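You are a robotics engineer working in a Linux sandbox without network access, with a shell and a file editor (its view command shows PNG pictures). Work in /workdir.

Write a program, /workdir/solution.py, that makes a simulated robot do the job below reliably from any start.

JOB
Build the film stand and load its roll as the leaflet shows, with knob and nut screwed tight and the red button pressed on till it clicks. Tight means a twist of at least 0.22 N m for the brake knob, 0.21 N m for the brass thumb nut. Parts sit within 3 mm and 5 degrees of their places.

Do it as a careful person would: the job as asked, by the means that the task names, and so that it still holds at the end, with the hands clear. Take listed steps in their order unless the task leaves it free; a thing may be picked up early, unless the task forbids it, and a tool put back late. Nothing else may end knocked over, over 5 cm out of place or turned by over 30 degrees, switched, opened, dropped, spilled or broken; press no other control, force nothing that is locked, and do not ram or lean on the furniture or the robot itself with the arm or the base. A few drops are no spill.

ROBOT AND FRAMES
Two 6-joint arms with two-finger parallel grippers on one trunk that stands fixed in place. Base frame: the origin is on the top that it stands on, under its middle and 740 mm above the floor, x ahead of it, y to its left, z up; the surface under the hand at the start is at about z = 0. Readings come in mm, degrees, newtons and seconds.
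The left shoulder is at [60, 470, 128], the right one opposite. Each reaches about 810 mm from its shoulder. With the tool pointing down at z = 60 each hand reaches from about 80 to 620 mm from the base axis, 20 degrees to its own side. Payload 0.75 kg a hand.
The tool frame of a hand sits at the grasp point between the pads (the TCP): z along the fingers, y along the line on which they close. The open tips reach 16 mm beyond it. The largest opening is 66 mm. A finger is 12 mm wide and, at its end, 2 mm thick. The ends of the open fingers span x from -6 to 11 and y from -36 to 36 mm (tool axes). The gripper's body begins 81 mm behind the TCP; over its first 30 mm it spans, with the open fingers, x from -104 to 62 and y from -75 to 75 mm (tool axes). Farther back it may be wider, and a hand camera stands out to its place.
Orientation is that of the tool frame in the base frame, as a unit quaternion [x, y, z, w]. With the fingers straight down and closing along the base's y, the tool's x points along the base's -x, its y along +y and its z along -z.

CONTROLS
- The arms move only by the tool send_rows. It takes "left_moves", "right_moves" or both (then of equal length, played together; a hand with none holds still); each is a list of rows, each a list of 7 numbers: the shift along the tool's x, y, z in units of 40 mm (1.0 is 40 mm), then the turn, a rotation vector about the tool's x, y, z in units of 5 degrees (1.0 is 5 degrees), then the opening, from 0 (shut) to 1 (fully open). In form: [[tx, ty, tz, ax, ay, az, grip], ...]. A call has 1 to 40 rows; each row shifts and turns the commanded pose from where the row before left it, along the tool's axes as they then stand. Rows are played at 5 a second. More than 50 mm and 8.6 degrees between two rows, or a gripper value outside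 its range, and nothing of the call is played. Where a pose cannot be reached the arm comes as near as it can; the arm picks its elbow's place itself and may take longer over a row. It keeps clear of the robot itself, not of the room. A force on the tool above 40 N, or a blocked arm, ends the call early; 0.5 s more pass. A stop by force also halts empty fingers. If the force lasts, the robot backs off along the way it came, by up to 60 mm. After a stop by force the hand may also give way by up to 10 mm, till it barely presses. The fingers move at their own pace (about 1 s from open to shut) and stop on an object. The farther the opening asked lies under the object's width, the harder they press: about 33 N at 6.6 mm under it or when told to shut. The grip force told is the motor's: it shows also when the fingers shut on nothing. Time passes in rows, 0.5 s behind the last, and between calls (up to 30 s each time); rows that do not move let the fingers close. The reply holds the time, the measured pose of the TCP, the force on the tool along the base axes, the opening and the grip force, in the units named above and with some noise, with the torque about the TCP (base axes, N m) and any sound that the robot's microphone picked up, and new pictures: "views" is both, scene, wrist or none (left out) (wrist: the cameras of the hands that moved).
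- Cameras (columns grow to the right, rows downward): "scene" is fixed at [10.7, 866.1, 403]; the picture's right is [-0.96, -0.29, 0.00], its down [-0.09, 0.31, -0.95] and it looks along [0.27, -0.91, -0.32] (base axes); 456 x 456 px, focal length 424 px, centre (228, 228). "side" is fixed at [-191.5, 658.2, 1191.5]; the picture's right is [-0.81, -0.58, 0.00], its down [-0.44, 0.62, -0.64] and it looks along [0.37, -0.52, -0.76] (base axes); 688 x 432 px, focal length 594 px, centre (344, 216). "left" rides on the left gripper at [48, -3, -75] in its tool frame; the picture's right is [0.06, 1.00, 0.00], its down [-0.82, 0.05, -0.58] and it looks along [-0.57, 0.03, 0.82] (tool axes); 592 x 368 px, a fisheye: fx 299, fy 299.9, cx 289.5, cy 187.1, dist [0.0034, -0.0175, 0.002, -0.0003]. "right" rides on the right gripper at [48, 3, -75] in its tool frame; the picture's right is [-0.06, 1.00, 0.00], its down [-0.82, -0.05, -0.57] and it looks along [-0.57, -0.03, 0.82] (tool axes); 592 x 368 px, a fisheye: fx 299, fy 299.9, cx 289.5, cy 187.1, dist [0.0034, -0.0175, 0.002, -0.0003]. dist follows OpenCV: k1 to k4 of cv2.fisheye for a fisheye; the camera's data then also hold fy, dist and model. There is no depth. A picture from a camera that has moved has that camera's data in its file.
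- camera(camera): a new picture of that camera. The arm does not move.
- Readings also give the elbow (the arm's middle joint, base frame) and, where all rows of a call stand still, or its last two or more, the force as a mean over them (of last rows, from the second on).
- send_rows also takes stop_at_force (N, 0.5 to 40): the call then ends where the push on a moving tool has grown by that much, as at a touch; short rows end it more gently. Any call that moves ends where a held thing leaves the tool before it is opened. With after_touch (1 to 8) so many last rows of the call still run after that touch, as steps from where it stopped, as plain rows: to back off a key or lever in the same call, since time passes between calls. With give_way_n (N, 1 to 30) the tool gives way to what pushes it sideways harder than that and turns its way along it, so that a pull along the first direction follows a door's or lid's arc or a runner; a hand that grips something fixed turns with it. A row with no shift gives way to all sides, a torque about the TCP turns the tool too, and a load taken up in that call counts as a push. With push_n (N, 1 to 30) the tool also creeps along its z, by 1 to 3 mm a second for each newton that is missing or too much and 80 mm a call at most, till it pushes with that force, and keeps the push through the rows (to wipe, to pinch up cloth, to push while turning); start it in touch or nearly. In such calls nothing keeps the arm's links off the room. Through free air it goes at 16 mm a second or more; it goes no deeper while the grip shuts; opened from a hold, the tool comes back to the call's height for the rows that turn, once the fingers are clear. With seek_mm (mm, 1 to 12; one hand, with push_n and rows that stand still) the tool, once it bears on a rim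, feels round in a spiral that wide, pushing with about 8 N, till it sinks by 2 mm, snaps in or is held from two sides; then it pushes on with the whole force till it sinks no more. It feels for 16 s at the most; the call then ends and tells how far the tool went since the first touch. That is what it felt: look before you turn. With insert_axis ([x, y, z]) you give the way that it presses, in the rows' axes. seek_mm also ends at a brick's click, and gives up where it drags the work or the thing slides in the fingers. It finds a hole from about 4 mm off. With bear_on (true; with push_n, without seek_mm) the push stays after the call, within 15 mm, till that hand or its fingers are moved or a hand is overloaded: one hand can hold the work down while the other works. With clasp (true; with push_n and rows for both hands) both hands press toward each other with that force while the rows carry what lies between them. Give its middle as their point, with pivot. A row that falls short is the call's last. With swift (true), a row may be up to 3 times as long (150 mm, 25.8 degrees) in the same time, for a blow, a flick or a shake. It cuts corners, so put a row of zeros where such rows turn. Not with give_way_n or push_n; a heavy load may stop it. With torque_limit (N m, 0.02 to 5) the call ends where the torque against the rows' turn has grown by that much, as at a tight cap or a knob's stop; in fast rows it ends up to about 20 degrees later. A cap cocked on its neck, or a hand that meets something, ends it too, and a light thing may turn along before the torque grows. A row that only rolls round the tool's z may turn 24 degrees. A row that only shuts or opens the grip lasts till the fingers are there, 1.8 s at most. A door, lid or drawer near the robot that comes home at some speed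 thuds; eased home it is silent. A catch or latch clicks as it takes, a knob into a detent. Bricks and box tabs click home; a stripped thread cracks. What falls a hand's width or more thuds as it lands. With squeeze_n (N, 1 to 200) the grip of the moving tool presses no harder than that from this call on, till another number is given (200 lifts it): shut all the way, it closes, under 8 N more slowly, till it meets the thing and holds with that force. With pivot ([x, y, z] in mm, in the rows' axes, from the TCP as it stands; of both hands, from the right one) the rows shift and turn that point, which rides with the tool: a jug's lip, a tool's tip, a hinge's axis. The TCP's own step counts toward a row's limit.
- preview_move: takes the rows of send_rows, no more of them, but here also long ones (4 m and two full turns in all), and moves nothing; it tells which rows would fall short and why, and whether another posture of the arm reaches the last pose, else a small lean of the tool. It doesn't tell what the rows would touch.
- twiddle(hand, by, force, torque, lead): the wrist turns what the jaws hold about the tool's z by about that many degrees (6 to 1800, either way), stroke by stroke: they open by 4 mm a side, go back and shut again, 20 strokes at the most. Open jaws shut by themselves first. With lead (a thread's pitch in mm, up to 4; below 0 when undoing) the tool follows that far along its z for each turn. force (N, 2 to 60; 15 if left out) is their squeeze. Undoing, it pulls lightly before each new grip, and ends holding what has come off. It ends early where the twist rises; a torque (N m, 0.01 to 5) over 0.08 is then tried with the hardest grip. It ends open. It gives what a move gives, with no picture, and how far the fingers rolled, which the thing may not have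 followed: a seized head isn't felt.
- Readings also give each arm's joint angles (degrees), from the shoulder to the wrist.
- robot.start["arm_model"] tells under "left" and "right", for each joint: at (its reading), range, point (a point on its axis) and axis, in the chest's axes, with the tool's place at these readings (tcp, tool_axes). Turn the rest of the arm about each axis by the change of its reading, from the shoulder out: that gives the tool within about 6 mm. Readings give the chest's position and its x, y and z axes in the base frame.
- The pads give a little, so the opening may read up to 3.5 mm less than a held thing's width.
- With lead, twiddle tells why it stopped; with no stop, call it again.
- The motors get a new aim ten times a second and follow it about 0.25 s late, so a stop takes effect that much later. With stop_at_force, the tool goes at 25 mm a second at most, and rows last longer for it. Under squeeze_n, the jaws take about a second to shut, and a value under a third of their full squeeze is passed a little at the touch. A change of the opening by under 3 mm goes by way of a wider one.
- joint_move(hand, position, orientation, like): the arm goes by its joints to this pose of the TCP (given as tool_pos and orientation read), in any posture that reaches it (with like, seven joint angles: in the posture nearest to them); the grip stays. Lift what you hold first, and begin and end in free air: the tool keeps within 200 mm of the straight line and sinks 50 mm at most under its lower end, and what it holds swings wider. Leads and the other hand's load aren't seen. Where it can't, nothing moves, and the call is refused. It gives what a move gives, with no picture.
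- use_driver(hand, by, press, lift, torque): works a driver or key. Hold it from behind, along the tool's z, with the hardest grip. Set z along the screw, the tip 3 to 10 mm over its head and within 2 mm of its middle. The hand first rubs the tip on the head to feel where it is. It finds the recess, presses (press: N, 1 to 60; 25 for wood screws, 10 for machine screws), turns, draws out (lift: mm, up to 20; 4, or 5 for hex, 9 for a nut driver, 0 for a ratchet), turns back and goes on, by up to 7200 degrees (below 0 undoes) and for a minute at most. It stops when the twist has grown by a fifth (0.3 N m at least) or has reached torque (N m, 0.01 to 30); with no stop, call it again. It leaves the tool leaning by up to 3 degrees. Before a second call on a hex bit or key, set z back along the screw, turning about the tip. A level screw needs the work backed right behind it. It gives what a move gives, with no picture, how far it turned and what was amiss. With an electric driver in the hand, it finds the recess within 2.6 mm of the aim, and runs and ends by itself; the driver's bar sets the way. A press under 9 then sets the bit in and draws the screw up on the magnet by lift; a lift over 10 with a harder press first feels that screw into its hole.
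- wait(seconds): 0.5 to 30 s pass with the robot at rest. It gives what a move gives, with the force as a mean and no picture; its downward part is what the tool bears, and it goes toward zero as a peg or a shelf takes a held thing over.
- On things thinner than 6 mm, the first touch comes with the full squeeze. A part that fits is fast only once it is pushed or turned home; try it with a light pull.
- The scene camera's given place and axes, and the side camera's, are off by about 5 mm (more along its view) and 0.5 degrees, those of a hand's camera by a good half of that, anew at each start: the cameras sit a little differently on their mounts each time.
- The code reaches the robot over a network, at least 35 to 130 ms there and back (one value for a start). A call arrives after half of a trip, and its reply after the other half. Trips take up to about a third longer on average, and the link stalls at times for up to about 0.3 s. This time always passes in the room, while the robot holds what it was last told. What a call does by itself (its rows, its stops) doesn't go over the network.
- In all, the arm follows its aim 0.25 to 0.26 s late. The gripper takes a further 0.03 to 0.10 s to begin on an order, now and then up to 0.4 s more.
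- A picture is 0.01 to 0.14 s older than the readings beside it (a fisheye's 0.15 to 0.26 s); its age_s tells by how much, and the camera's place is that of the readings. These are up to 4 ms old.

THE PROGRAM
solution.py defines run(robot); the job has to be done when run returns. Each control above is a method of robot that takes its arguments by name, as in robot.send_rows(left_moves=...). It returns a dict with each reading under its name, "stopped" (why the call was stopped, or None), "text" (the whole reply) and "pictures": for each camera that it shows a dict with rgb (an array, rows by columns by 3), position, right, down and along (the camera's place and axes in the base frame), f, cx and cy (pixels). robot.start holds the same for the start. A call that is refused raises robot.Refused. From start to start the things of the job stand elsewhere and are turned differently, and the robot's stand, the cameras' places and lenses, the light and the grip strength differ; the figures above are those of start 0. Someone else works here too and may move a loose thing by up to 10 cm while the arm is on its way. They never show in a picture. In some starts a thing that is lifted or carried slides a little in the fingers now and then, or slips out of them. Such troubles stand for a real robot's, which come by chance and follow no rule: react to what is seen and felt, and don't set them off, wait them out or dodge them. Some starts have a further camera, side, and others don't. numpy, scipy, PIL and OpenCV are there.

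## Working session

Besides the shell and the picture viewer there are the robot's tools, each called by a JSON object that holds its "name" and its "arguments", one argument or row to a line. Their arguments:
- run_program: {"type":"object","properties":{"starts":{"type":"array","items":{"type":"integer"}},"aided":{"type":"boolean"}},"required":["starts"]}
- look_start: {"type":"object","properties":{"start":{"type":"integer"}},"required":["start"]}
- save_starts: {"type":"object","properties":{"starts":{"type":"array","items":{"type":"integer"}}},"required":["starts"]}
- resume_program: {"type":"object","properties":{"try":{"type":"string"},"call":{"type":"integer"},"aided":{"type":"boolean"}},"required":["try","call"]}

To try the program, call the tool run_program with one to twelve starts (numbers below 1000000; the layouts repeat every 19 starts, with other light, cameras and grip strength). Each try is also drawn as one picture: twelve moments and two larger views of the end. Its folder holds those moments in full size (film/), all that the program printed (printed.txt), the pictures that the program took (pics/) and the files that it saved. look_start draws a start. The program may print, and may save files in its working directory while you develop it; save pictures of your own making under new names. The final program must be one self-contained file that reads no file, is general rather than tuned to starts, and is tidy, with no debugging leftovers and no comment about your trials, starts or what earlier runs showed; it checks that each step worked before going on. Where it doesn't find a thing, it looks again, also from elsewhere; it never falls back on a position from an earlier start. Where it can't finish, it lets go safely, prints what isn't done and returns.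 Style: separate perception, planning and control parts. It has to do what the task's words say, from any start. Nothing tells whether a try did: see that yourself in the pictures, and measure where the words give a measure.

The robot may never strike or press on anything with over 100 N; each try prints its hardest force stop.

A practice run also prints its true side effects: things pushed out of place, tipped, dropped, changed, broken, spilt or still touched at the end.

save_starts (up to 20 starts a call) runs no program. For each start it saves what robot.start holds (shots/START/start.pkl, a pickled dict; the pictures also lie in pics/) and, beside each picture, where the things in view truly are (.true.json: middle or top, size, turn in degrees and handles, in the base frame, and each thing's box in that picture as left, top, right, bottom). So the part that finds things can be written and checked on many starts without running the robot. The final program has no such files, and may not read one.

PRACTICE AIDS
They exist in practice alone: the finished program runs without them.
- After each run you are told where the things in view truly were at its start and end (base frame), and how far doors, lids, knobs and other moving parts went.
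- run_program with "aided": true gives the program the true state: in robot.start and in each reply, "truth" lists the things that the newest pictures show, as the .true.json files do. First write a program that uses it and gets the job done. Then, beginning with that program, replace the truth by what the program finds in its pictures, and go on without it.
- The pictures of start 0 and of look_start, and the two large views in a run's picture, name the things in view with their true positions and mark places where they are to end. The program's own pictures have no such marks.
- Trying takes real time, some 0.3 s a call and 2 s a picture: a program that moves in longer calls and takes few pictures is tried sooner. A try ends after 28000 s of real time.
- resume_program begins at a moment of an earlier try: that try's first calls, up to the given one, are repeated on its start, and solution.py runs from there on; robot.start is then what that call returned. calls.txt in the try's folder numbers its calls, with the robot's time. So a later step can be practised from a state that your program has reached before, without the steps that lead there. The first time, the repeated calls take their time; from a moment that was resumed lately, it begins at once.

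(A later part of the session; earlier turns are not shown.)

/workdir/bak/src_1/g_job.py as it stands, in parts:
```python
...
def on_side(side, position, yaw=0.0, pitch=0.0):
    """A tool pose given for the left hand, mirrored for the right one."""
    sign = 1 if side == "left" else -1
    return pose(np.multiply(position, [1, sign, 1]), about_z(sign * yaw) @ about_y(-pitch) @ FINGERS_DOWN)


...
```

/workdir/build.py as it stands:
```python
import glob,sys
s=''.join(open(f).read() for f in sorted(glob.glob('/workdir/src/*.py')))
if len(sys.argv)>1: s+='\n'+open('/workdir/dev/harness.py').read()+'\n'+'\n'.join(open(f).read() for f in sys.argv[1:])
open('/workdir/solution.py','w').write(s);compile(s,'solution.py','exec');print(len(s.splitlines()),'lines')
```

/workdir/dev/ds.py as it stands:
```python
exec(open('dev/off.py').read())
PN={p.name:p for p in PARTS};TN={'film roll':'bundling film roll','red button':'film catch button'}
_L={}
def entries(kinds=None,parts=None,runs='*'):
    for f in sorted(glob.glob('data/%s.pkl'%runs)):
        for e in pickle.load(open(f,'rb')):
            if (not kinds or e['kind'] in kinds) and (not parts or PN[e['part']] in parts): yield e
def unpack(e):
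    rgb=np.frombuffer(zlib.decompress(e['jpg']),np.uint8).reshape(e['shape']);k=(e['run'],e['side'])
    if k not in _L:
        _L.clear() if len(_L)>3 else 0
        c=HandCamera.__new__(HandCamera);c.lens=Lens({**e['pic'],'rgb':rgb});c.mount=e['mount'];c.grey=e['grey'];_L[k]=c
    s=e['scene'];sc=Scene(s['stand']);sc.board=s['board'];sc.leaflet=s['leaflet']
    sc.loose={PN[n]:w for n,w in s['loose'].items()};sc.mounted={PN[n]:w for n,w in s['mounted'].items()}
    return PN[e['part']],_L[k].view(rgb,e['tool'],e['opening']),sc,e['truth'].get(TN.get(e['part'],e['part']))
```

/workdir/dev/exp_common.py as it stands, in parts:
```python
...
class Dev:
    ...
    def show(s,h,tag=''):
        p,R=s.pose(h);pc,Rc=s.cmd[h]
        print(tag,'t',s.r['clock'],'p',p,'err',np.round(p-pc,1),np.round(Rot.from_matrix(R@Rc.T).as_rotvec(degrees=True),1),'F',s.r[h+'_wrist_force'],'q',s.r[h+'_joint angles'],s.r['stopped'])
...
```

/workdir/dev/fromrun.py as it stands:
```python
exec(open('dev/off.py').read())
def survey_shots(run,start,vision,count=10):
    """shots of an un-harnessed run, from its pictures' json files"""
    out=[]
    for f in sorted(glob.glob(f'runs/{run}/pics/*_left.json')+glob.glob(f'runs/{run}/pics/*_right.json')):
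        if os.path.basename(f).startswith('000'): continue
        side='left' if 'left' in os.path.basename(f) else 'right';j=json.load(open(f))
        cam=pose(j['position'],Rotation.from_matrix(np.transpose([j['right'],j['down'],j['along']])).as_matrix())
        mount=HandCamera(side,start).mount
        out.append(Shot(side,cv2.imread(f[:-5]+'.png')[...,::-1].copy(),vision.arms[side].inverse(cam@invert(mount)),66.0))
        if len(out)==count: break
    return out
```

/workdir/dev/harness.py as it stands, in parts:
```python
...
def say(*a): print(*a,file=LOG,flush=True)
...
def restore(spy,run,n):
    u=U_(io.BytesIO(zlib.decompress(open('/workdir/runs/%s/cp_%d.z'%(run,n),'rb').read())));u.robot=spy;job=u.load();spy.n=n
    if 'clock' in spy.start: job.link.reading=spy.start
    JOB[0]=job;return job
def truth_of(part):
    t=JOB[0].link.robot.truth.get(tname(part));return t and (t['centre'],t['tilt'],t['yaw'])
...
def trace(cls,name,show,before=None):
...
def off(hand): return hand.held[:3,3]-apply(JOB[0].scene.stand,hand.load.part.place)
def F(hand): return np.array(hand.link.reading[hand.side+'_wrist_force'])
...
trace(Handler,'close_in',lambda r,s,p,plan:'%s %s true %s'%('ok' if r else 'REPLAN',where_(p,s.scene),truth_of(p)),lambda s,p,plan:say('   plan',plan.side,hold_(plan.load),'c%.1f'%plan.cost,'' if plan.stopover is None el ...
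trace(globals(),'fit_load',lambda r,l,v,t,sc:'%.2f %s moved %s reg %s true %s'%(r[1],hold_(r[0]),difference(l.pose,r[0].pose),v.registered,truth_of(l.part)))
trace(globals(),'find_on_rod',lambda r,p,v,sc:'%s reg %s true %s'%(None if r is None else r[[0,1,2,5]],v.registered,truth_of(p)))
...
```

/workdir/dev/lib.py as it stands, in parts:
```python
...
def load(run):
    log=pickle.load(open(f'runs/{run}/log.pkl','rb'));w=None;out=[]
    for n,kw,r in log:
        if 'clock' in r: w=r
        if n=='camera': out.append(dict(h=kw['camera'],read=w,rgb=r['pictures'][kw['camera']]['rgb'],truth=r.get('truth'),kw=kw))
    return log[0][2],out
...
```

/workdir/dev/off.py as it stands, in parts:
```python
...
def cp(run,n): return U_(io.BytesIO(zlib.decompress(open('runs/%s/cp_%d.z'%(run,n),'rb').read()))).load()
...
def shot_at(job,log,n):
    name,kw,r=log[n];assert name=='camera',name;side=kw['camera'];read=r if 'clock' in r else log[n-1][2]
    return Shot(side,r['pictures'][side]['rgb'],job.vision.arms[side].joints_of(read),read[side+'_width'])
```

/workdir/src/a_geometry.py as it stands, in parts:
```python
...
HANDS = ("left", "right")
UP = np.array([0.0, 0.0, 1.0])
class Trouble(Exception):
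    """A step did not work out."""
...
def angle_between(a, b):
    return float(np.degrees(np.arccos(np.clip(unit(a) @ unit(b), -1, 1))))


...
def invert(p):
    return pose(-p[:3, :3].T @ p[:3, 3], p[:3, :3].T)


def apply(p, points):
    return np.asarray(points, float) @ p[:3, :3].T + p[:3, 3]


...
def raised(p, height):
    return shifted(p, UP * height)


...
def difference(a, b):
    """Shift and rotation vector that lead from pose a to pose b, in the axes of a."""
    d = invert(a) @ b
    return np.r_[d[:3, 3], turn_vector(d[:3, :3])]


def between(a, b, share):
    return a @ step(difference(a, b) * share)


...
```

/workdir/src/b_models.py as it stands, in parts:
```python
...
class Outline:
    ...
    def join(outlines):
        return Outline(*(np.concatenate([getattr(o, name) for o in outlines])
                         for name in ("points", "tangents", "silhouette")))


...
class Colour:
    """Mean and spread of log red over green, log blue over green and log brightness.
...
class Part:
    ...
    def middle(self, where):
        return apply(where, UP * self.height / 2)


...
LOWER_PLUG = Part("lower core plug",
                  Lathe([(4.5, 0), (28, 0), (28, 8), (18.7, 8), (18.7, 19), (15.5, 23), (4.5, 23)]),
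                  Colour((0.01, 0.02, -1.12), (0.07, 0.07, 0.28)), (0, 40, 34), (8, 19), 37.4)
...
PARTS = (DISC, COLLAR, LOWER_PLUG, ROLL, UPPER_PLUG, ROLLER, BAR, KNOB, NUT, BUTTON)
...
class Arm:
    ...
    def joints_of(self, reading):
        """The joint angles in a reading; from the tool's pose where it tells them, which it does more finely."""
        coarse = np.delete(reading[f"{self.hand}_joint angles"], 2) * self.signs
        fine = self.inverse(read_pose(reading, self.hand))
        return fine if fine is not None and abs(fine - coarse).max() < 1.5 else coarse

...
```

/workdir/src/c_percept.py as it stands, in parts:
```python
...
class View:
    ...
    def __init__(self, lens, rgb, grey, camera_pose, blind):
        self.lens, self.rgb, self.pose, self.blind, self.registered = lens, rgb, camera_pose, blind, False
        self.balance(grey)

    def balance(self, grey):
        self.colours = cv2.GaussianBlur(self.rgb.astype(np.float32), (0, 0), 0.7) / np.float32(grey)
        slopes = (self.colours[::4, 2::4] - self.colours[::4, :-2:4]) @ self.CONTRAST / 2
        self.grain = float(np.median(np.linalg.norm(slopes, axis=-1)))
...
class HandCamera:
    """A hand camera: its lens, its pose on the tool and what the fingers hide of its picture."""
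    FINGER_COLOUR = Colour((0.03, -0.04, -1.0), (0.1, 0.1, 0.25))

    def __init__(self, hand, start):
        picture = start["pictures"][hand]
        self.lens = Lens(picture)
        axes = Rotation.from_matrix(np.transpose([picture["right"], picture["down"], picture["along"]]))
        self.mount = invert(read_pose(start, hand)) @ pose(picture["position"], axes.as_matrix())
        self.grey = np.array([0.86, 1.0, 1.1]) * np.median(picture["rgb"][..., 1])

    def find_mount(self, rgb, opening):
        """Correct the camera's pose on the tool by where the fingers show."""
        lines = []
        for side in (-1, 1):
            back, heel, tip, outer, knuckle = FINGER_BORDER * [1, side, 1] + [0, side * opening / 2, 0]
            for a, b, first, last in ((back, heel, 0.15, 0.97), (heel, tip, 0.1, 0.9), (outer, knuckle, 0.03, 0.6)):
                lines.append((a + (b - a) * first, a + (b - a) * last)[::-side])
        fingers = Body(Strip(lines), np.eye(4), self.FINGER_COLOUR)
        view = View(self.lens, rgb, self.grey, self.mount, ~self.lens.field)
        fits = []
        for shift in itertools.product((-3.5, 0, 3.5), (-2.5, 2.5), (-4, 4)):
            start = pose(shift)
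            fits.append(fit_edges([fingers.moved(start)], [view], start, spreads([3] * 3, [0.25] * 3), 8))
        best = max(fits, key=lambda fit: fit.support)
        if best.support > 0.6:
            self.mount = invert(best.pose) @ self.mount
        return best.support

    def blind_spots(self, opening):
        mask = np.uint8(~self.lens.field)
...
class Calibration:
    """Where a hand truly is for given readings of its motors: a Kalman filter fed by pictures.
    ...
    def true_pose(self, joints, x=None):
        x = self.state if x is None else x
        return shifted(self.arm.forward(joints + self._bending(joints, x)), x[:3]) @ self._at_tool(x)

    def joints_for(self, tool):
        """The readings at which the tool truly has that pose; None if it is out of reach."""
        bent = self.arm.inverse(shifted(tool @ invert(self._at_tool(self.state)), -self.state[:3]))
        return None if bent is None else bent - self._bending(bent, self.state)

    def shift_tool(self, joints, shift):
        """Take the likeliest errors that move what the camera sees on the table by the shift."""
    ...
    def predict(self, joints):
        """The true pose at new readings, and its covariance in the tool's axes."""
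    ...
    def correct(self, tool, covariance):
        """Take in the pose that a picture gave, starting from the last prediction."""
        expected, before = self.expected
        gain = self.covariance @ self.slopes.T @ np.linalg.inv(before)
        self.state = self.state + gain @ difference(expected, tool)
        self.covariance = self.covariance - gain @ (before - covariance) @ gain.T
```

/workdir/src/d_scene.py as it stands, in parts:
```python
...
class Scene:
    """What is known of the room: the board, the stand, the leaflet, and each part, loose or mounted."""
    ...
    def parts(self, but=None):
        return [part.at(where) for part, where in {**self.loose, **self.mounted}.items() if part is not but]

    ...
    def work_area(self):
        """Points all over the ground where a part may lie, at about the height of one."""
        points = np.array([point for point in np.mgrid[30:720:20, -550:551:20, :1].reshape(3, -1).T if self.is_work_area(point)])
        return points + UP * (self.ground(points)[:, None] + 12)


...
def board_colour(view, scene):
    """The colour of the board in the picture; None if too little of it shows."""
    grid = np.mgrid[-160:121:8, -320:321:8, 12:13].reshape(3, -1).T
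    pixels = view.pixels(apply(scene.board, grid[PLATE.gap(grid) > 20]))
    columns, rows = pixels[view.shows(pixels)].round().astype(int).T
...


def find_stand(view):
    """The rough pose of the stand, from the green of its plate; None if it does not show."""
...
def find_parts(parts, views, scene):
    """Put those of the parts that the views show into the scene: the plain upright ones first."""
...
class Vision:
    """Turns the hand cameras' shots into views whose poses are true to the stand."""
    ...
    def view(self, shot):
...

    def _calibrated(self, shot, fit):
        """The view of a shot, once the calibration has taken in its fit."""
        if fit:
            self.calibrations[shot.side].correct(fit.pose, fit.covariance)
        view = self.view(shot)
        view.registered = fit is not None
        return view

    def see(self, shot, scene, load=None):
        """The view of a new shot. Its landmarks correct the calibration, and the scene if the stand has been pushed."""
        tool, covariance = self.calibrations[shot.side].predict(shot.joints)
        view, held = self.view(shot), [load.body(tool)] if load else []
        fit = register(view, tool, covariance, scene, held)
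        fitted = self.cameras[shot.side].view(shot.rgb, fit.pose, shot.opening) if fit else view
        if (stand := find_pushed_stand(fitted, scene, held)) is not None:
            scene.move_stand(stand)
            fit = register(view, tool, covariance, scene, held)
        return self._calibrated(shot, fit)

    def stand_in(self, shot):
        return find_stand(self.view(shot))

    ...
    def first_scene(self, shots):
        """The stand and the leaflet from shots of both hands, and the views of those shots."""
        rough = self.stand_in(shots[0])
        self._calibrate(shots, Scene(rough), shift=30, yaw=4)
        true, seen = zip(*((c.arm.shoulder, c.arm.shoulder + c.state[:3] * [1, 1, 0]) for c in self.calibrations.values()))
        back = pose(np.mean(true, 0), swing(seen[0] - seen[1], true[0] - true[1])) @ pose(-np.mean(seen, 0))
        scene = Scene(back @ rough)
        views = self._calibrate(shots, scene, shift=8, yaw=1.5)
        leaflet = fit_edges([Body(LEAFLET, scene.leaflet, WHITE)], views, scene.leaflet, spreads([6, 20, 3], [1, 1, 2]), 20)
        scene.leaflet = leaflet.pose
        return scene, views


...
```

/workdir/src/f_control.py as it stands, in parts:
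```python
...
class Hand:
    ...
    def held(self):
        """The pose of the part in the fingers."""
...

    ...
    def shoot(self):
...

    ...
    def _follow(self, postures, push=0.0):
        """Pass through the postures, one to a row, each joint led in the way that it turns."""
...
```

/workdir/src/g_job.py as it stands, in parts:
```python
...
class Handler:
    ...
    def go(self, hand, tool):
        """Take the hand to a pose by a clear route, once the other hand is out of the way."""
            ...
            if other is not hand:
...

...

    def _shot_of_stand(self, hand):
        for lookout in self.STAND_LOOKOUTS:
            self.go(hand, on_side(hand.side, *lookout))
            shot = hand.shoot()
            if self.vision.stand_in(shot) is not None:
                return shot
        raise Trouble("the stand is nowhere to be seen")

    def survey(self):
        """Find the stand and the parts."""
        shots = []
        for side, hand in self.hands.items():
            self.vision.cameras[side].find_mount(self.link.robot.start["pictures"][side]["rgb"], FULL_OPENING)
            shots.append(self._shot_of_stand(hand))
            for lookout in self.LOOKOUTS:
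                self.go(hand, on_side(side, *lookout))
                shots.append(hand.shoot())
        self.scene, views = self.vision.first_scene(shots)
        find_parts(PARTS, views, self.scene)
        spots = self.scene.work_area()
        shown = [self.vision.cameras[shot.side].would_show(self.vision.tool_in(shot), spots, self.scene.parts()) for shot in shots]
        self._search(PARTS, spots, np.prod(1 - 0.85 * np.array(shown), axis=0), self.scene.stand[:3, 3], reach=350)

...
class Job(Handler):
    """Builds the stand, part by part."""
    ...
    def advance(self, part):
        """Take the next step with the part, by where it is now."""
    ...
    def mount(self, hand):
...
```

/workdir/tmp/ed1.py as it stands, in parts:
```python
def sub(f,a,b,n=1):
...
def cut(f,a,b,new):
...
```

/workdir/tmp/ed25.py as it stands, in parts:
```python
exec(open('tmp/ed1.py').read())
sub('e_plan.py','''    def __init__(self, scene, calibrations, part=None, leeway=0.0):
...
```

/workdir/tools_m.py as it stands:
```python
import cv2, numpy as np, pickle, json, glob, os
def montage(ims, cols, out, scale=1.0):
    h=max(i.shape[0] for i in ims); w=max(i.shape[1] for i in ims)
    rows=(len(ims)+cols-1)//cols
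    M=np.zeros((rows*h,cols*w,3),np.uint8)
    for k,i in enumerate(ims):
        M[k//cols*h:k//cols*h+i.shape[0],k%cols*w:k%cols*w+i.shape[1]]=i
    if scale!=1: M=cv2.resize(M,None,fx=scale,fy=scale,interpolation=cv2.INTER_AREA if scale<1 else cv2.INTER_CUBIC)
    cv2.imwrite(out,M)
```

```bash
cd /workdir && ls dev && cat dev/none.py && ls runs/022_start10/cp_* | head -30 | tr '\n' ' ' && sed -n 76,96p runs/022_start10/calls.txt && cat > dev/x_slide.py <<'E'
def experiment(spy):
    job=restore(spy,'022_start10',76)
    def seat(s,hand,goal,drop):
        start=hand.tool;end=raised(goal,drop);n=16
        for k in range(n):
            hand._follow([hand.joints_for(between(start,end,(k+1)/n))])
            r=hand.link.reading
            say(k,'off',off(hand),'F',F(hand),np.array(r['left_wrist_torque'])*100,'tilt',angle_between(hand.held[:3,2],UP),truth_of(LOWER_PLUG),'q',hand.joints)
        raise SystemExit
    Job.seat=seat
    try: job.advance(LOWER_PLUG)
    except SystemExit: pass
E
python3 build.py dev/x_slide.py
```

```text
cam.py
ds.py
e1.py
e2.py
e3.py
e4.py
e5.py
exp_common.py
fit0.py
fromrun.py
harness.py
harvest.py
kin.py
layouts.py
lib.py
none.py
off.py

runs/022_start10/cp_104.z runs/022_start10/cp_122.z runs/022_start10/cp_124.z runs/022_start10/cp_149.z runs/022_start10/cp_151.z runs/022_start10/cp_173.z runs/022_start10/cp_175.z runs/022_start10/cp_197.z runs/022_start10/cp_199.z runs/022_start10/cp_220.z runs/022_start10/cp_222.z runs/022_start10/cp_226.z runs/022_start10/cp_250.z runs/022_start10/cp_252.z runs/022_start10/cp_34.z runs/022_start10/cp_377.z runs/022_start10/cp_379.z runs/022_start10/cp_415.z runs/022_start10/cp_417.z runs/022_start10/cp_52.z runs/022_start10/cp_54.z runs/022_start10/cp_541.z runs/022_start10/cp_543.z runs/022_start10/cp_566.z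 runs/022_start10/cp_74.z runs/022_start10/cp_76.z 76 151.8 s camera
77 160.3 s send_rows
78 168.1 s send_rows
79 169.1 s wait
80 169.2 s camera
81 171.1 s send_rows
82 172.5 s send_rows
83 173.9 s send_rows
84 175.4 s send_rows
85 177.2 s send_rows
86 185.4 s send_rows
87 186.4 s wait
88 186.5 s camera
89 188.2 s send_rows
90 189.8 s send_rows
91 191.4 s send_rows
92 193.0 s send_rows
93 195.1 s send_rows
94 197.6 s send_rows
95 198.4 s joint_move
96 200.1 s send_rows
2348 lines
```

{"name": "resume_program", "arguments": {
  "try": "022_start10",
  "call": 76,
  "aided": true
}}

```text
start 10: the program ran to its end; ended at 205 s after 31 calls; force stops 0; side effects: fs lower is still touched; picture: runs/029_start10/film.png
truly, at the start (base frame, mm): brake disc middle [226.0, -82.0, 16.0], turned -36.0 degrees; lower core plug middle [173.0, 94.0, 21.0], turned 50.0 degrees; bundling film roll middle [515.0, -295.0, 46.0], turned -103.0 degrees; upper core plug middle [160.0, -238.0, 13.0], turned -164.0 degrees; collar middle [308.0, -273.0, 20.0], turned -19.0 degrees; guide roller middle [458.0, -64.0, 56.0], turned -30.0 degrees; bridge bar middle [218.0, -342.0, 13.0], turned -170.0 degrees; brake knob middle [369.0, 351.0, 14.0], turned 121.0 degrees; brass thumb nut middle [320.0, -133.0, 20.0], turned 97.0 degrees; film catch button middle [356.0, 239.0, 21.0], turned -13.0 degrees; folded teal t-shirt middle [220.0, 770.0, 31.0], turned -89.0 degrees; film stand base middle [353.0, 0.0, 82.0], turned -90.0 degrees; folded teal t-shirt middle [223.0, 774.0, 10.0], turned -91.0 degrees; film stand board middle [333.0, 0.0, 13.0], turned -90.0 degrees
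truly, at the end (base frame, mm): brake disc middle [353.0, 40.0, 30.0], turned -15.0 degrees; lower core plug middle [353.0, 40.0, 65.0], turned 168.0 degrees; bundling film roll middle [515.0, -295.0, 46.0], turned -103.0 degrees; upper core plug middle [160.0, -238.0, 13.0], turned -164.0 degrees; collar middle [353.0, -40.0, 34.0], turned -7.0 degrees; guide roller middle [458.0, -64.0, 56.0], turned -30.0 degrees; bridge bar middle [218.0, -342.0, 13.0], turned -171.0 degrees; brake knob middle [369.0, 351.0, 14.0], turned 121.0 degrees; brass thumb nut middle [320.0, -133.0, 20.0], turned 97.0 degrees; film catch button middle [356.0, 239.0, 21.0], turned -13.0 degrees; film stand base middle [353.0, 0.0, 82.0], turned -90.0 degrees; film stand board middle [333.0, 0.0, 13.0], turned -90.0 degrees; film stand leaflet middle [598.0, -5.0, 133.0], turned -89.0 degrees
```

```bash
cd /workdir && cat runs/029_start10/trace.txt | cut -c1-220
```

```text
CP 76 advance lower core plug t 151.8 cpu 0 19:01:19
   plan left b0 h18 c3.2 
   close_in n80 ok lower core plug [174.7  91.8  21.2] t21 true ([173.0, 94.0, 21.0], 21, 50.0)
   grip n84 w 35.1/37.4 miss [-0.1 -0.2 -1.2]
   fit_load n88 0.78 b-0 h17 moved [ 0.7 -0.1  1.1 -0.2  0.2 -0. ] reg True true ([353.0, 41.0, 179.0], 0, 168.0)
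   settle n90 miss [ 0.3  0.6 -1.2]
   enter n91 True off [  0.1  -0.6 103. ] fit 117.2 F [ 14.8 -23.4   4.7]
0 off [-0.7 -0.4 98.4] F [  9.8 -14.9   2.7] [17. 21.  4.] tilt 0.5410724934285631 ([352.0, 40.0, 144.0], 1, 167.0) q [-57.8  37.7  47.5   5.7  95.2   3.6]
1 off [-0.5 -0.8 98.3] F [  5.9 -10.5   3.3] [10. -4. -1.] tilt 0.9978620112216774 ([352.0, 40.0, 144.0], 1, 168.0) q [-57.8  36.5  49.5   5.6  93.2   3.6]
2 off [ 0.1 -0.9 86.6] F [-4.1  6.1 -0.8] [-25. -21.  -3.] tilt 0.4568094598616234 ([353.0, 40.0, 132.0], 1, 168.0) q [-57.7  37.1  50.7   5.5  92.    3.6]
3 off [ 0.3 -0.9 80.5] F [ 3.2 -5.5  4. ] [33.  5.  1.] tilt 0.41314321794599285 ([353.0, 39.0, 126.0], 0, 168.0) q [-57.7  37.3  51.5   5.5  91.2   3.4]
4 off [ 0.7 -0.8 78.7] F [ 4.6 -7.8  0.9] [30.  5.  5.] tilt 0.21405131906480845 ([353.0, 40.0, 124.0], 0, 167.0) q [-57.6  37.3  51.9   5.3  90.8   3.9]
5 off [ 0.5 -0.9 74.7] F [  8.5 -12.8   3.5] [20. 28.  0.] tilt 0.360964295424665 ([353.0, 40.0, 120.0], 0, 167.0) q [-57.6  37.2  52.8   5.4  89.9   3.9]
6 off [ 0.3 -1.  69. ] F [  8.6 -12.5   4.2] [36.  6.  3.] tilt 0.42661098732215536 ([353.0, 40.0, 114.0], 0, 168.0) q [-57.6  37.1  54.1   5.4  88.6   3.6]
7 off [ 0.1 -0.8 60.3] F [ 2.1 -4.9  4.8] [29. 11.  0.] tilt 0.4592080084772033 ([353.0, 40.0, 106.0], 1, 168.0) q [-57.7  37.1  55.7   5.5  87.    3.7]
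8 off [-0.2 -0.1 55.6] F [-5.9 10.4 -2.4] [-21. -21.  -3.] tilt 0.2670808259701783 ([353.0, 40.0, 101.0], 0, 168.0) q [-57.6  37.2  56.4   5.4  86.4   3.6]
9 off [ 0.  -0.7 52.3] F [-2.1  3.   2. ] [17.  4. -1.] tilt 0.19801831709640436 ([353.0, 40.0, 97.0], 0, 168.0) q [-57.6  37.5  56.5   5.3  86.1   3.4]
10 off [ 0.  -0.5 45. ] F [ 3.1 -4.9  4.1] [32.  8.  6.] tilt 0.22370278108607425 ([353.0, 40.0, 90.0], 0, 167.0) q [-57.6  37.5  58.    5.3  84.5   3.8]
11 off [ 0.1 -1.  42.1] F [ 0.8 -1.8  5.4] [33.  5.  0.] tilt 0.32356068783680997 ([353.0, 40.0, 87.0], 1, 168.0) q [-57.6  37.6  58.4   5.4  83.9   3.4]
12 off [ 0.1 -0.7 36.4] F [ 1.8 -1.9  4.7] [27. 11.  4.] tilt 0.32869638943857815 ([353.0, 40.0, 82.0], 0, 168.0) q [-57.6  37.7  59.3   5.4  82.9   3.4]
13 off [-0.1 -0.2 31.8] F [ 1.  -1.7  4.6] [30. 13.  4.] tilt 0.3400754257590747 ([353.0, 40.0, 77.0], 0, 168.0) q [-57.6  37.7  60.1   5.4  82.1   3.4]
14 off [ 0.3 -1.1 25.4] F [ 2.1 -3.4  4.3] [31.  6.  2.] tilt 0.33288165994046076 ([353.0, 40.0, 70.0], 0, 168.0) q [-57.6  38.1  60.7   5.3  81.1   3.5]
15 off [ 0.1 -0.6 20.6] F [ 1.6 -3.4  4.4] [31.  9. -3.] tilt 0.45632298536232585 ([353.0, 40.0, 65.0], 1, 168.0) q [-57.6  38.   61.7   5.4  80.    3.5]
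END n107 cpu 5 MB 100 19:02:51
```

```bash
cd /workdir && cat > tmp/w5.py <<'E'
exec(open('dev/off.py').read())
import re
out=[]
for d in sorted(glob.glob('runs/02[0-2]_start*')):
    run=os.path.basename(d);tr=open(d+'/trace.txt').read()
    if not os.path.exists(d+'/log.pkl'): continue
    cps=[(int(m[1]),m[2]) for m in re.finditer(r'CP (\d+) advance (.*?) t ',tr)]
    rel=[int(m[1]) for m in re.finditer(r'release n(\d+)',tr)]+[-int(m[1]) for m in re.finditer(r'\[(\d+) send_rows stopped: stopped in row \d+ \(\w+ hand\): the force',tr)]
    f=open(d+'/log.pkl','rb');log=[]
    for _ in range(200):
        try: e=pickle.load(f);e[2].pop('pictures',None);log.append(e)
        except EOFError: break
    for n in rel:
        a=abs(n);before=[c for c in cps if c[0]<a];after=[c for c in cps if c[0]>a]
        if a>=len(log)-3 or not after or before[-1][1] not in('brake disc','collar','lower core plug'): continue
        job=cp(run,after[0][0]);side='left' if 'left_moves' in log[a][1] else 'right';r=log[a+2 if n>0 else a][2]
        tool=job.vision.calibrations[side].true_pose(job.vision.arms[side].joints_of(r))
        tops=[apply(invert(tool),apply(job.scene.stand,(0,y,151))) for y in (40,-40)]
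        t=max(tops,key=lambda p:np.hypot(*p[:2]))
        if np.hypot(*t[:2])<110: out.append((abs(t[0]),'%s %s %s x %.0f out %.0f z %.0f'%(run,before[-1][1],'STOP' if n<0 else '',t[0],abs(t[1])-r[side+'_width']/2,t[2])))
for o in sorted(out)[:30]: print(o[1])
E
python3 tmp/w5.py
```

```text
Traceback (most recent call last):
  File "/workdir/tmp/w5.py", line 15, in <module>
    if a>=len(log)-3 or not after or before[-1][1] not in('brake disc','collar','lower core plug'): continue
                                     ~~~~~~^^^^
IndexError: list index out of range
```

```bash
cd /workdir && sed -i 's/if a>=len(log)-3 or not after or/if a>=len(log)-3 or not after or not before or/' tmp/w5.py && python3 tmp/w5.py
```

```text
022_start10 lower core plug STOP x 5 out 63 z 10
021_start9 collar  x -7 out 61 z -75
022_start18 lower core plug  x -31 out 56 z -72
022_start9 lower core plug  x -53 out 34 z -71
021_start8 lower core plug  x -53 out 34 z -68
021_start9 lower core plug  x -53 out 32 z -69
021_start10 lower core plug  x -54 out 33 z -69
020_start11 brake disc  x -64 out 15 z -71
022_start16 brake disc  x -64 out 15 z -72
021_start14 lower core plug  x -64 out 17 z -71
021_start10 lower core plug STOP x -64 out 23 z 10
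020_start5 brake disc  x -64 out 13 z -72
021_start9 brake disc  x -64 out 13 z -68
020_start11 collar  x -64 out 22 z -72
020_start5 collar  x -64 out 23 z -73
022_start5 brake disc  x -65 out 15 z -72
021_start3 brake disc  x -65 out 13 z -68
020_start5 lower core plug  x -65 out 17 z -74
020_start11 lower core plug  x -65 out 19 z -70
022_start10 lower core plug  x -65 out 17 z -71
020_start6 lower core plug  x -65 out 16 z -70
022_start11 brake disc  x -66 out 14 z -74
022_start11 lower core plug  x -66 out 18 z -75
022_start5 collar  x -66 out 23 z -71
021_start15 lower core plug  x -66 out 16 z -73
022_start5 lower core plug  x -66 out 17 z -67
020_start1 collar  x -66 out 23 z -72
021_start15 collar  x -66 out 23 z -71
022_start9 brake disc  x -66 out 13 z -71
021_start14 brake disc  x -66 out 12 z -69
```

```bash
cd /workdir && cat > tmp/w6.py <<'E'
exec(open('dev/fromrun.py').read())
def survey_data(run):
    if os.path.exists(f'runs/{run}/log.pkl'):
        f=open(f'runs/{run}/log.pkl','rb');log=[pickle.load(f) for _ in range(36)];st=log[0][2]
        class J: vision=Vision(st)
        return st,[shot_at(J,log,n) for n,e in enumerate(log) if e[0]=='camera'][:10]
    st=pickle.load(open('shots/%s/start.pkl'%run.split('start')[1],'rb'))
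    return st,survey_shots(run,st,Vision(st))
if __name__=='__main__' and len(sys.argv)>1:
  for run in sys.argv[1:]:
    st,shots=survey_data(run);V=Vision(st)
    for side in HANDS:
        own=[s for s in shots if s.side==side];c=V.cameras[side];m0=c.mount.copy()
        c.grey=board_colour(V.view(own[0]),Scene(V.stand_in(own[0])));res=[]
        for rgb,op in [(st['pictures'][side]['rgb'],66)]+[(s.rgb,s.opening) for s in own]:
            c.mount=m0.copy();sup=c.find_mount(rgb,66);res.append([sup,*difference(m0,c.mount)[:3]])
        res=np.array(res);med=np.median(res,0)
        print(run,side,'sup',res[:,0],'med',med[1:].round(1),'dev',np.linalg.norm(res[:,1:]-med[1:],axis=1).round(1),flush=True)
E
time python3 tmp/w6.py 023_start24 022_start9 022_start10 022_start11 022_start15 022_start16 021_start3 021_start4
```

```text
023_start24 left sup [0.94 0.97 0.97 0.95 0.98 0.98] med [-2.4  0.4 -3.6] dev [0.  0.  0.1 0.  0.1 0.1]
023_start24 right sup [0.94 0.95 0.98 0.95 0.97 0.96] med [ 3.6 -1.5 -4.4] dev [0.  0.  0.  0.1 0.1 0.1]
022_start9 left sup [0.96 0.98 0.97 0.97 0.97 0.97] med [-0.7 -5.   0.8] dev [0.1 0.  0.  0.1 0.  0.1]
022_start9 right sup [0.94 0.93 0.98 0.96 0.96 0.93] med [1.1 1.9 4.1] dev [0.1 0.1 0.  0.1 0.  0. ]
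022_start10 left sup [0.96 0.97 0.98 0.96 0.98 0.96] med [-7.   0.1 -3.7] dev [0.2 0.1 0.1 0.1 0.  0.1]
022_start10 right sup [0.96 0.96 0.95 0.96 0.95 0.96] med [-0.5  1.6 -0.3] dev [0.  0.  0.1 0.  0.  0. ]
022_start11 left sup [0.99 0.98 0.97 0.98 0.96 0.97] med [ 1.5 -2.2 -0.3] dev [0.  0.1 0.2 0.3 0.1 0.1]
022_start11 right sup [0.97 0.98 0.95 0.95 0.97 0.91] med [ 0.4 -0.8 -0.7] dev [0.1 0.1 0.  0.1 0.  0. ]
022_start15 left sup [0.94 0.95 0.95 0.96 0.96 0.97] med [0.1 2.8 0.9] dev [0.1 0.1 0.1 0.1 0.1 0.2]
022_start15 right sup [0.9  0.92 0.97 0.95 0.95 0.98] med [-0.9  3.5  0.1] dev [0.  0.  0.1 0.1 0.  0.2]
022_start16 left sup [0.96 0.97 0.96 0.97 0.94 0.96] med [0.5 0.1 2.1] dev [0.  0.  0.1 0.1 0.  0.1]
022_start16 right sup [0.97 0.94 0.98 0.97 0.98 0.98] med [ 0.4 -2.1  1.6] dev [0.1 0.  0.  0.  0.1 0.1]
021_start3 left sup [0.99 0.98 0.98 0.96 0.96 0.97] med [ 0.5 -1.9 -2.1] dev [0.1 0.1 0.1 0.2 0.2 0.1]
021_start3 right sup [0.98 0.95 0.97 0.97 0.97 0.97] med [-0.  -2.3  0. ] dev [0.1 0.1 0.  0.1 0.  0.2]
021_start4 left sup [0.95 0.98 0.98 0.98 0.97 0.97] med [-0.2  1.  -1.9] dev [0.  0.1 0.1 0.1 0.1 0.2]
021_start4 right sup [0.97 0.95 0.98 0.97 0.96 0.94] med [-0.1  2.2  1.6] dev [0.  0.  0.  0.  0.1 0.1]
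real	0m8.052s
user	0m8.082s
sys	0m0.124s
```

```bash
cd /workdir && cat tmp/ed1.py && cat > tmp/ed20.py <<'E'
exec(open('tmp/ed1.py').read())
sub('src/c_percept.py','''        self.lens, self.rgb, self.pose, self.blind, self.registered = lens, rgb, camera_pose, blind, False
        self.balance(grey)

    def balance(self, grey):
        self.colours = cv2.GaussianBlur(self.rgb.astype(np.float32), (0, 0), 0.7) / np.float32(grey)
''','''        self.lens, self.rgb, self.pose, self.blind = lens, rgb, camera_pose, blind
        self.colours = cv2.GaussianBlur(rgb.astype(np.float32), (0, 0), 0.7) / np.float32(grey)
''')
sub('src/c_percept.py','Colour((0.03, -0.04, -1.0), (0.1, 0.1, 0.25))','Colour((0.03, -0.03, -1.05), (0.1, 0.1, 0.25))')
sub('src/c_percept.py','''    """A hand camera: its lens, its pose on the tool and what the fingers hide of its picture."""
''','''    """A hand camera: its lens, its pose on the tool, the board's grey in its pictures and what the fingers hide."""
''')
sub('src/c_percept.py','''        """Correct the camera's pose on the tool by where the fingers show."""''','''        """Correct the camera's pose on the tool by where the fingers show; tells whether they were made out."""''')
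sub('src/c_percept.py','''        return best.support

    def blind''','''        return best.support > 0.6

    def blind''')
cut('src/d_scene.py','    def _calibrated(self, shot, fit):','    def see(self','''    def _calibrated(self, shot, fit):
        """The view of a shot, once the calibration has taken in its fit."""
        if fit:
            self.calibrations[shot.side].correct(fit.pose, fit.covariance)
        return self.view(shot)

''')
cut('src/d_scene.py','    def stand_in(self, shot):','        true, seen = zip(','''    def _stand_in(self, shot):
        if (stand := find_stand(self.view(shot))) is None:
            raise Trouble(f"the {shot.side} camera does not show the stand")
        return stand

    def _attune(self, shot):
        """Find a camera's grey and its pose on the tool, by a shot of the stand."""
        camera, grey = self.cameras[shot.side], board_colour(self.view(shot), Scene(self._stand_in(shot)))
        if grey is None:
            raise Trouble(f"the {shot.side} camera shows too little of the board")
        camera.grey = grey
        if not camera.find_mount(shot.rgb, shot.opening):
            raise Trouble(f"the {shot.side} camera does not make out its fingers")

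    def _calibrate(self, shots, scene, shift, yaw):
        """Calibrate an arm afresh by its shots, and give their views."""
        side, views, greys = shots[0].side, [], []
        calibration = self.calibrations[side] = Calibration(self.arms[side], shift, yaw)
        calibration.shift_tool(shots[0].joints, (scene.stand - self._stand_in(shots[0]))[:3, 3])
        for shot in shots:
            tool, covariance = calibration.predict(shot.joints)
            fit = register(self.view(shot), tool, covariance, scene)
            views.append(self._calibrated(shot, fit))
            if fit and (grey := board_colour(views[-1], scene)) is not None:
                greys.append(grey)
        if len(greys) < 2:
            self.calibrations[side] = Calibration(self.arms[side])
            raise Trouble(f"the {side} camera does not make out the stand")
        self.cameras[side].grey = np.median(greys, axis=0)
        return views

    def first_scene(self, series):
        """The stand and the leaflet, and the views of a series of shots of each hand, the first showing the stand.

        The stand is first put where one hand sees it, and then so that the two arms' errors cancel.
        """
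        for shots in series:
            self._attune(shots[0])
        rough = self._stand_in(series[0][0])
        for shots in series:
            self._calibrate(shots, Scene(rough), shift=30, yaw=4)
''')
sub('src/d_scene.py','''        views = self._calibrate(shots, scene, shift=8, yaw=1.5)
''','''        views = [view for shots in series for view in self._calibrate(shots, scene, shift=8, yaw=1.5)]
''')
cut('src/g_job.py','    def _shot_of_stand(self, hand):','        spots = self.scene.work_area()\n        shown','''    def _shoot_from(self, hand, lookout):
        self.go(hand, on_side(hand.side, *lookout))
        return hand.shoot()

    def _find_stand(self):
        """Set up the scene by a round of shots with each hand; gives those shots and their views."""
        for first in self.STAND_LOOKOUTS:
            series = [[self._shoot_from(hand, lookout) for lookout in (first, *self.LOOKOUTS)]
                      for hand in self.hands.values()]
            try:
                self.scene, views = self.vision.first_scene(series)
                return sum(series, []), views
            except Trouble as trouble:
                print(f"stand: {trouble}")
        raise Trouble("the stand is nowhere to be seen")

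    def survey(self):
        """Find the stand and the parts."""
        shots, views = self._find_stand()
        find_parts(PARTS, views, self.scene)
''')
E
python3 tmp/ed20.py && sed -i 's/ reg %s true %s/ true %s/; s/,v.registered,truth_of/,truth_of/' dev/harness.py && grep -n "registered" -r src dev/harness.py dev/off.py dev/ds.py; cat > tmp/v9.py <<'E'
exec(open('tmp/w6.py').read().split("if __name__")[0])
TN={'film roll':'bundling film roll','red button':'film catch button'}
for run in sys.argv[1:]:
    st,shots=survey_data(run);V=Vision(st);truth={}
    if os.path.exists(f'runs/{run}/log.pkl'):
        f=open(f'runs/{run}/log.pkl','rb');truth={t['name']:t for _ in range(36) for t in pickle.load(f)[2].get('truth') or []}
    if not truth: truth={t['name']:t for f in glob.glob('shots/%s/pics/*.true.json'%run.split('start')[1]) for t in json.load(open(f))['things']}
    t0=time.time();n=[0];_r=register
    def register(*a,_r=_r):
        f=_r(*a);n.append(0 if f is None else f.support);return f
    sc,views=V.first_scene([shots[:5],shots[5:]]);register=_r;find_parts(PARTS,views,sc);o=[]
    off=np.array(truth['film stand base']['centre'])[:2]-sc.stand[:2,3] if 'film stand base' in truth else np.zeros(2)
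    for p in PARTS:
        t=truth.get(TN.get(p.name,p.name))
        if t is None: o.append(p.name+' no truth');continue
        if p not in sc.loose: o.append('%s MISSING %s t%d'%(p.name,t['centre'],t['tilt']));continue
        w=sc.loose[p];d=p.middle(w)-t['centre']+np.r_[off,0];tl=angle_between(w[:3,2],UP)
        if np.linalg.norm(d)>5 or abs(tl-t['tilt'])>4: o.append('%s d%s t%.0f/%d'%(p.name,d.round(),tl,t['tilt']))
    print(run,'%.0fs'%(time.time()-t0),'off',off.round(),'sup',' '.join('%d'%(100*x) for x in n[1:11]),'; '.join(o),flush=True)
E
(python3 tmp/v9.py 023_start24 $(cd runs; ls -d 022_* 020_* | head -9) > tmp/o1.txt 2>&1 &  python3 tmp/v9.py $(cd runs; ls -d 022_* 020_* | tail -7; ls -d 021_* | head -4) > tmp/o2.txt 2>&1; wait); cat tmp/o1.txt tmp/o2.txt
```

```text
def sub(f,a,b,n=1):
    s=open('src/'+f).read();assert s.count(a)>=1,(f,a);assert n==0 or s.count(a)==n,(f,a,s.count(a));open('src/'+f,'w').write(s.replace(a,b))
def cut(f,a,b,new):
    s=open('src/'+f).read();i=s.index(a);j=s.index(b,i) if b else len(s);open('src/'+f,'w').write(s[:i]+new+s[j:])
Traceback (most recent call last):
  File "/workdir/tmp/v9.py", line 11, in <module>
    sc,views=V.first_scene([shots[:5],shots[5:]]);register=_r;find_parts(PARTS,views,sc);o=[]
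             ~~~~~~~~~~~~~^^^^^^^^^^^^^^^^^^^^^^^
  File "/workdir/src/d_scene.py", line 383, in first_scene
    rough = self.stand_in(shots[0])
  File "/workdir/src/d_scene.py", line 362, in stand_in
    return find_stand(self.view(shot))
                      ~~~~~~~~~^^^^^^
  File "/workdir/src/d_scene.py", line 340, in view
    return self.cameras[shot.side].view(shot.rgb, self.tool_in(shot), shot.opening)
                        ^^^^^^^^^
AttributeError: 'list' object has no attribute 'side'
Traceback (most recent call last):
  File "/workdir/tmp/v9.py", line 11, in <module>
    sc,views=V.first_scene([shots[:5],shots[5:]]);register=_r;find_parts(PARTS,views,sc);o=[]
             ~~~~~~~~~~~~~^^^^^^^^^^^^^^^^^^^^^^^
  File "/workdir/src/d_scene.py", line 383, in first_scene
    rough = self.stand_in(shots[0])
  File "/workdir/src/d_scene.py", line 362, in stand_in
    return find_stand(self.view(shot))
                      ~~~~~~~~~^^^^^^
  File "/workdir/src/d_scene.py", line 340, in view
    return self.cameras[shot.side].view(shot.rgb, self.tool_in(shot), shot.opening)
                        ^^^^^^^^^
AttributeError: 'list' object has no attribute 'side'Traceback (most recent call last):
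  File "/workdir/tmp/ed20.py", line 2, in <module>
    sub('src/c_percept.py','''        self.lens, self.rgb, self.pose, self.blind, self.registered = lens, rgb, camera_pose, blind, False
    ~~~^^^^^^^^^^^^^^^^^^^^^^^^^^^^^^^^^^^^^^^^^^^^^^^^^^^^^^^^^^^^^^^^^^^^^^^^^^^^^^^^^^^^^^^^^^^^^^^^^^^^^^^^^^^^^^^^^^^^^^^^^^^^^^^^^
            self.balance(grey)
            ^^^^^^^^^^^^^^^^^^
    ...<4 lines>...
            self.colours = cv2.GaussianBlur(rgb.astype(np.float32), (0, 0), 0.7) / np.float32(grey)
            ^^^^^^^^^^^^^^^^^^^^^^^^^^^^^^^^^^^^^^^^^^^^^^^^^^^^^^^^^^^^^^^^^^^^^^^^^^^^^^^^^^^^^^^
    ''')
    ^^^^
  File "<string>", line 2, in sub
FileNotFoundError: [Errno 2] No such file or directory: 'src/src/c_percept.py'
```

```bash
cd /workdir && sed -i "s#('src/#('#" tmp/ed20.py && python3 tmp/ed20.py && sed -i 's/ reg %s true %s/ true %s/; s/,v.registered,truth_of/,truth_of/' dev/harness.py && grep -n "registered" -r src dev/harness.py dev/off.py dev/ds.py; (python3 tmp/v9.py 023_start24 $(cd runs; ls -d 022_* 020_* | head -9) > tmp/o1.txt 2>&1 &  python3 tmp/v9.py $(cd runs; ls -d 022_* 020_* | tail -7; ls -d 021_* | head -4) > tmp/o2.txt 2>&1; wait); cat tmp/o1.txt tmp/o2.txt
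```

```text
023_start24 36s off [ 1. -0.] sup 96 93 86 86 100 93 88 83 89 97 
020_start0 31s off [-2. -2.] sup 84 76 79 85 91 86 69 87 82 84 
020_start1 38s off [-6. -3.] sup 93 90 89 94 0 90 91 87 90 0 
020_start11 52s off [-7.  3.] sup 89 80 84 90 0 92 81 89 99 0 
020_start13 36s off [-2. -1.] sup 93 92 85 88 100 93 86 97 88 100 
020_start2 33s off [7. 1.] sup 91 87 74 91 100 93 89 87 88 100 
020_start5 18s off [1. 1.] sup 96 94 87 88 100 96 86 82 90 100 
020_start6 18s off [-3. -0.] sup 89 77 85 93 0 90 77 85 97 0 
020_start7 36s off [-1. -5.] sup 82 84 83 84 91 84 69 85 87 94 brass thumb nut d[ 5. -2. -0.] t0/0
022_start10 47s off [-2.  1.] sup 92 86 79 80 96 90 82 83 91 84 brake knob d[ 0. -1. -3.] t0/36
022_start11 31s off [-6.  4.] sup 89 80 83 89 0 92 80 88 99 0 
022_start15 53s off [ 1. -5.] sup 90 89 69 86 99 91 85 86 83 100 
022_start16 19s off [-7.  2.] sup 86 93 76 84 100 90 83 84 86 79 collar d[-5.  2. -0.] t0/0; red button d[ 5. -0. -1.] t0/0
022_start17 37s off [ 1. -4.] sup 85 91 84 88 95 87 78 88 88 96 
022_start18 27s off [-8.  6.] sup 79 72 77 87 85 86 69 84 85 92 brake disc d[ 6.  3. -1.] t23/26; lower core plug d[ 6. -1. -3.] t3/0; upper core plug d[-6.  1.  0.] t27/27; brake knob d[6. 1. 2.] t89/90
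022_start5 19s off [1. 1.] sup 95 94 84 87 100 96 87 80 92 99 
022_start9 38s off [ 1. -3.] sup 89 91 77 90 100 93 81 79 86 93 
021_start10 47s off [-1.  1.] sup 92 85 80 80 96 90 83 84 91 84 brake knob d[ 0. -1. -4.] t0/36
021_start12 25s off [-1.  4.] sup 79 84 92 82 93 87 87 87 85 92 brake disc d[ 4.  1. -3.] t7/0
021_start14 32s off [-1. -0.] sup 95 84 77 87 100 94 85 84 91 100 
021_start15 50s off [ 1. -5.] sup 90 88 68 86 100 91 85 87 83 100 
```

```bash
cd /workdir && awk 'length>120{print FILENAME":"FNR":"length": "$0}' src/*.py; python3 - <<'E'
import re,glob,ast,collections
s=''.join(open(f).read() for f in sorted(glob.glob('src/*.py')))
t=ast.parse(s);names=set()
for n in ast.walk(t):
    if isinstance(n,(ast.FunctionDef,ast.ClassDef)): names.add(n.name)
    if isinstance(n,ast.Name) and isinstance(n.ctx,ast.Store): names.add(n.id)
    if isinstance(n,ast.Attribute) and isinstance(n.ctx,ast.Store): names.add(n.attr)
    if isinstance(n,ast.arg): names.add(n.arg)
print([n for n in names if len(re.findall(r'\b%s\b'%n,s))<2])
E
```

```text
src/b_models.py:254:126: PEDESTALS = [Body(Lathe([(0, 0), (105, 0), (105, 20), (60, 20), (60, 140), (0, 140)]), pose((60, y, 0))) for y in (470, -470)]
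src/b_models.py:324:123:     """How far above its place a part comes to rest when it is set on its rod: a screwed one on its thread's first turn."""
src/c_percept.py:147:121:         matches = [edge_matches(body, view, current, int(2 * blur + 2), [*screens, *moved[:k], *moved[k + 1:]], blur < 3)
src/c_percept.py:282:122:         self.state = self.state + self.covariance @ slopes.T @ np.linalg.solve(slopes @ self.covariance @ slopes.T, shift)
src/d_scene.py:36:124:         return sum(absent is part and np.linalg.norm(spot - part.middle(where)) < 12 for absent, spot in self.absences) >= 2
src/d_scene.py:75:135:         over = [(abs(apply(invert(body.pose), points) - body.solid.middle) < body.solid.half)[..., :2].all(-1) for body in self.base()]
src/d_scene.py:107:129:         points = np.array([point for point in np.mgrid[30:720:20, -550:551:20, :1].reshape(3, -1).T if self.is_work_area(point)])
src/d_scene.py:178:122:                for yaw in range(0, 360, 20 if tilt == 90 else 30) if not (part.reversible and tilt == 90 and yaw >= 180)])
src/d_scene.py:240:124:         guesses = [guess for view, maps in zip(self.views, self.edges) for guess in self._guesses(part, view, *maps, turns)]
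src/d_scene.py:267:124:     """Fit a loose part near a pose, first freely and then at rest. A pose in which nothing would hold it up counts less."""
src/d_scene.py:275:126:         resting = shifted(resting, middle + ray / min(ray[2], -1) * (part.middle(resting) - middle)[2] - part.middle(resting))
src/d_scene.py:311:126:         fit = max((fit_part(part, raised(place, height) @ pose(rotation=about_z(spin)), [view], (1.5, 1.5, 4), 1, 10, screens)
src/d_scene.py:400:123:         true, seen = zip(*((c.arm.shoulder, c.arm.shoulder + c.state[:3] * [1, 1, 0]) for c in self.calibrations.values()))
src/d_scene.py:404:124:         leaflet = fit_edges([Body(LEAFLET, scene.leaflet, WHITE)], views, scene.leaflet, spreads([6, 20, 3], [1, 1, 2]), 20)
src/d_scene.py:427:131:             other = max(itertools.starmap(fit_from, itertools.product((-5, 0, 5), (-4, 4), pitches)), key=lambda result: result[1])
src/e_plan.py:123:121:         inside = np.vstack([apply(upper, UP * Arm.UPPER_ARM), apply(fore, UP * np.linspace(0, Arm.FOREARM, 7)[:, None])])
src/e_plan.py:190:126:         return [where] + [where @ pose(UP * self.part.height, about_y(180))] * int(self.part.reversible and where[2, 2] < 0.7)
src/e_plan.py:216:128:         gaps = np.min([body.gap(spots - UP * 15) for body in (plate, *self.scene.furniture(), *self.scene.parts(self.part))], 0)
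src/e_plan.py:251:122:         """The hand that best turns a part on its rod, and the pose in which it grips it: leaning, if the arm is short."""
src/e_plan.py:270:134:         clear = (option for option in options if self._cost(option[0], [option[1], raised(option[1], -12)], FULL_OPENING) is not None)
src/e_plan.py:272:128:         return max(((side, tool, cameras[side].would_show(tool, spots, screens)) for side, tool in itertools.islice(clear, 24)),
src/e_plan.py:276:121:         """Postures with the tool that much higher: straight above, or else nearer to the shoulder or farther from it."""
src/e_plan.py:290:126:                 points, needed = np.concatenate([points, load.body(tool).skin()]), np.r_[needed, np.ones(len(load.part.skin))]
src/e_plan.py:311:128:             if first is not None and second is not None and is_clear(first, second, room_to_spare=room_to_spare, lowest=lowest):
src/f_control.py:98:125:         """Command the present pose outright: the hand stops pushing, and the rows that follow start from a known command."""
src/f_control.py:101:122:         self.link.call("joint_move", hand=self.side, position=command[:3, 3].tolist(), like=self.arm.as_read(self.joints),
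src/f_control.py:142:121:         """Go straight to a pose, at so many mm to a row. Only a move that touches nothing can teach about the joints."""
src/g_job.py:10:131:     STAND_LOOKOUTS = (((330, 110, 270), -50, 0), ((250, 110, 280), -50, -10), ((400, 150, 250), -40, 10), ((300, 30, 280), -70, 0))
src/g_job.py:11:124:     LOOKOUTS = (((170, 190, 270), -10, -15), ((290, 230, 270), 0, -15), ((400, 230, 260), 0, -10), ((490, 250, 220), 10, 0))
src/g_job.py:27:123:             hand.travel(self.planner().route(hand.side, hand.joints, end, round(max(hand.width, hand.opening)), hand.load))
src/g_job.py:75:131:         shown = [self.vision.cameras[shot.side].would_show(self.vision.tool_in(shot), spots, self.scene.parts()) for shot in shots]
src/g_job.py:89:123:         self._search([part], spots, np.ones(len(spots)), self.scene.last_seen.get(part, self.scene.stand[:3, 3]), reach=80)
src/g_job.py:109:137:         change = max(np.linalg.norm(part.middle(sighting.pose) - part.middle(expected)), np.linalg.norm(difference(plan.tool, tool)[3:]))
src/g_job.py:193:123:                 self.persist(part, self.move_aside, lambda part, before=PARTS[:k]: not self.would_be_shut_in(part, before))
src/g_job.py:267:126:         """The best plan for a loose part. Where there is none, it is looked at anew, and the hand makes do with less room."""
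src/g_job.py:301:127:             choice = self.planner(part).mount(hand.side, before) or self.planner(part, roominess=0.55).mount(hand.side, before)
src/g_job.py:307:122:             if distance(before.pose, hand.load.pose) < 4 and angle_between(before.pose[:3, 2], hand.load.pose[:3, 2]) < 5:
src/g_job.py:328:125:         """Set a fastener on the end of its rod; tells whether it is seen to have gone over that end, and to sit squarely."""
src/g_job.py:340:126:         """Bring the load as far down its rod as the fingers can, let go and draw up. The button is pressed till it clicks."""
src/g_job.py:391:125:         """Turn the open hand back by whole lobes of the knob, see where the part is, and grip it there. Gives its height."""
src/g_job.py:396:131:         hand.settle(pose(centre, swing(hand.tool[:3, 2], axis) @ hand.tool[:3, :3]), (0, 0, 0), sideways=0.9, upright=2.5, tries=5)
src/g_job.py:403:128:         """Turn on as far as the wrist goes: at one go while the part runs free, else in small steps. Tells whether it is tight.
src/g_job.py:410:133:             if max(twists[-3:]) < self.FREE_TWIST and hand.roll(153 - hand.joints[5], pace, torque_limit=self.FREE_TWIST)["stopped"]:
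['_margin', '__len__', '__getitem__']
```

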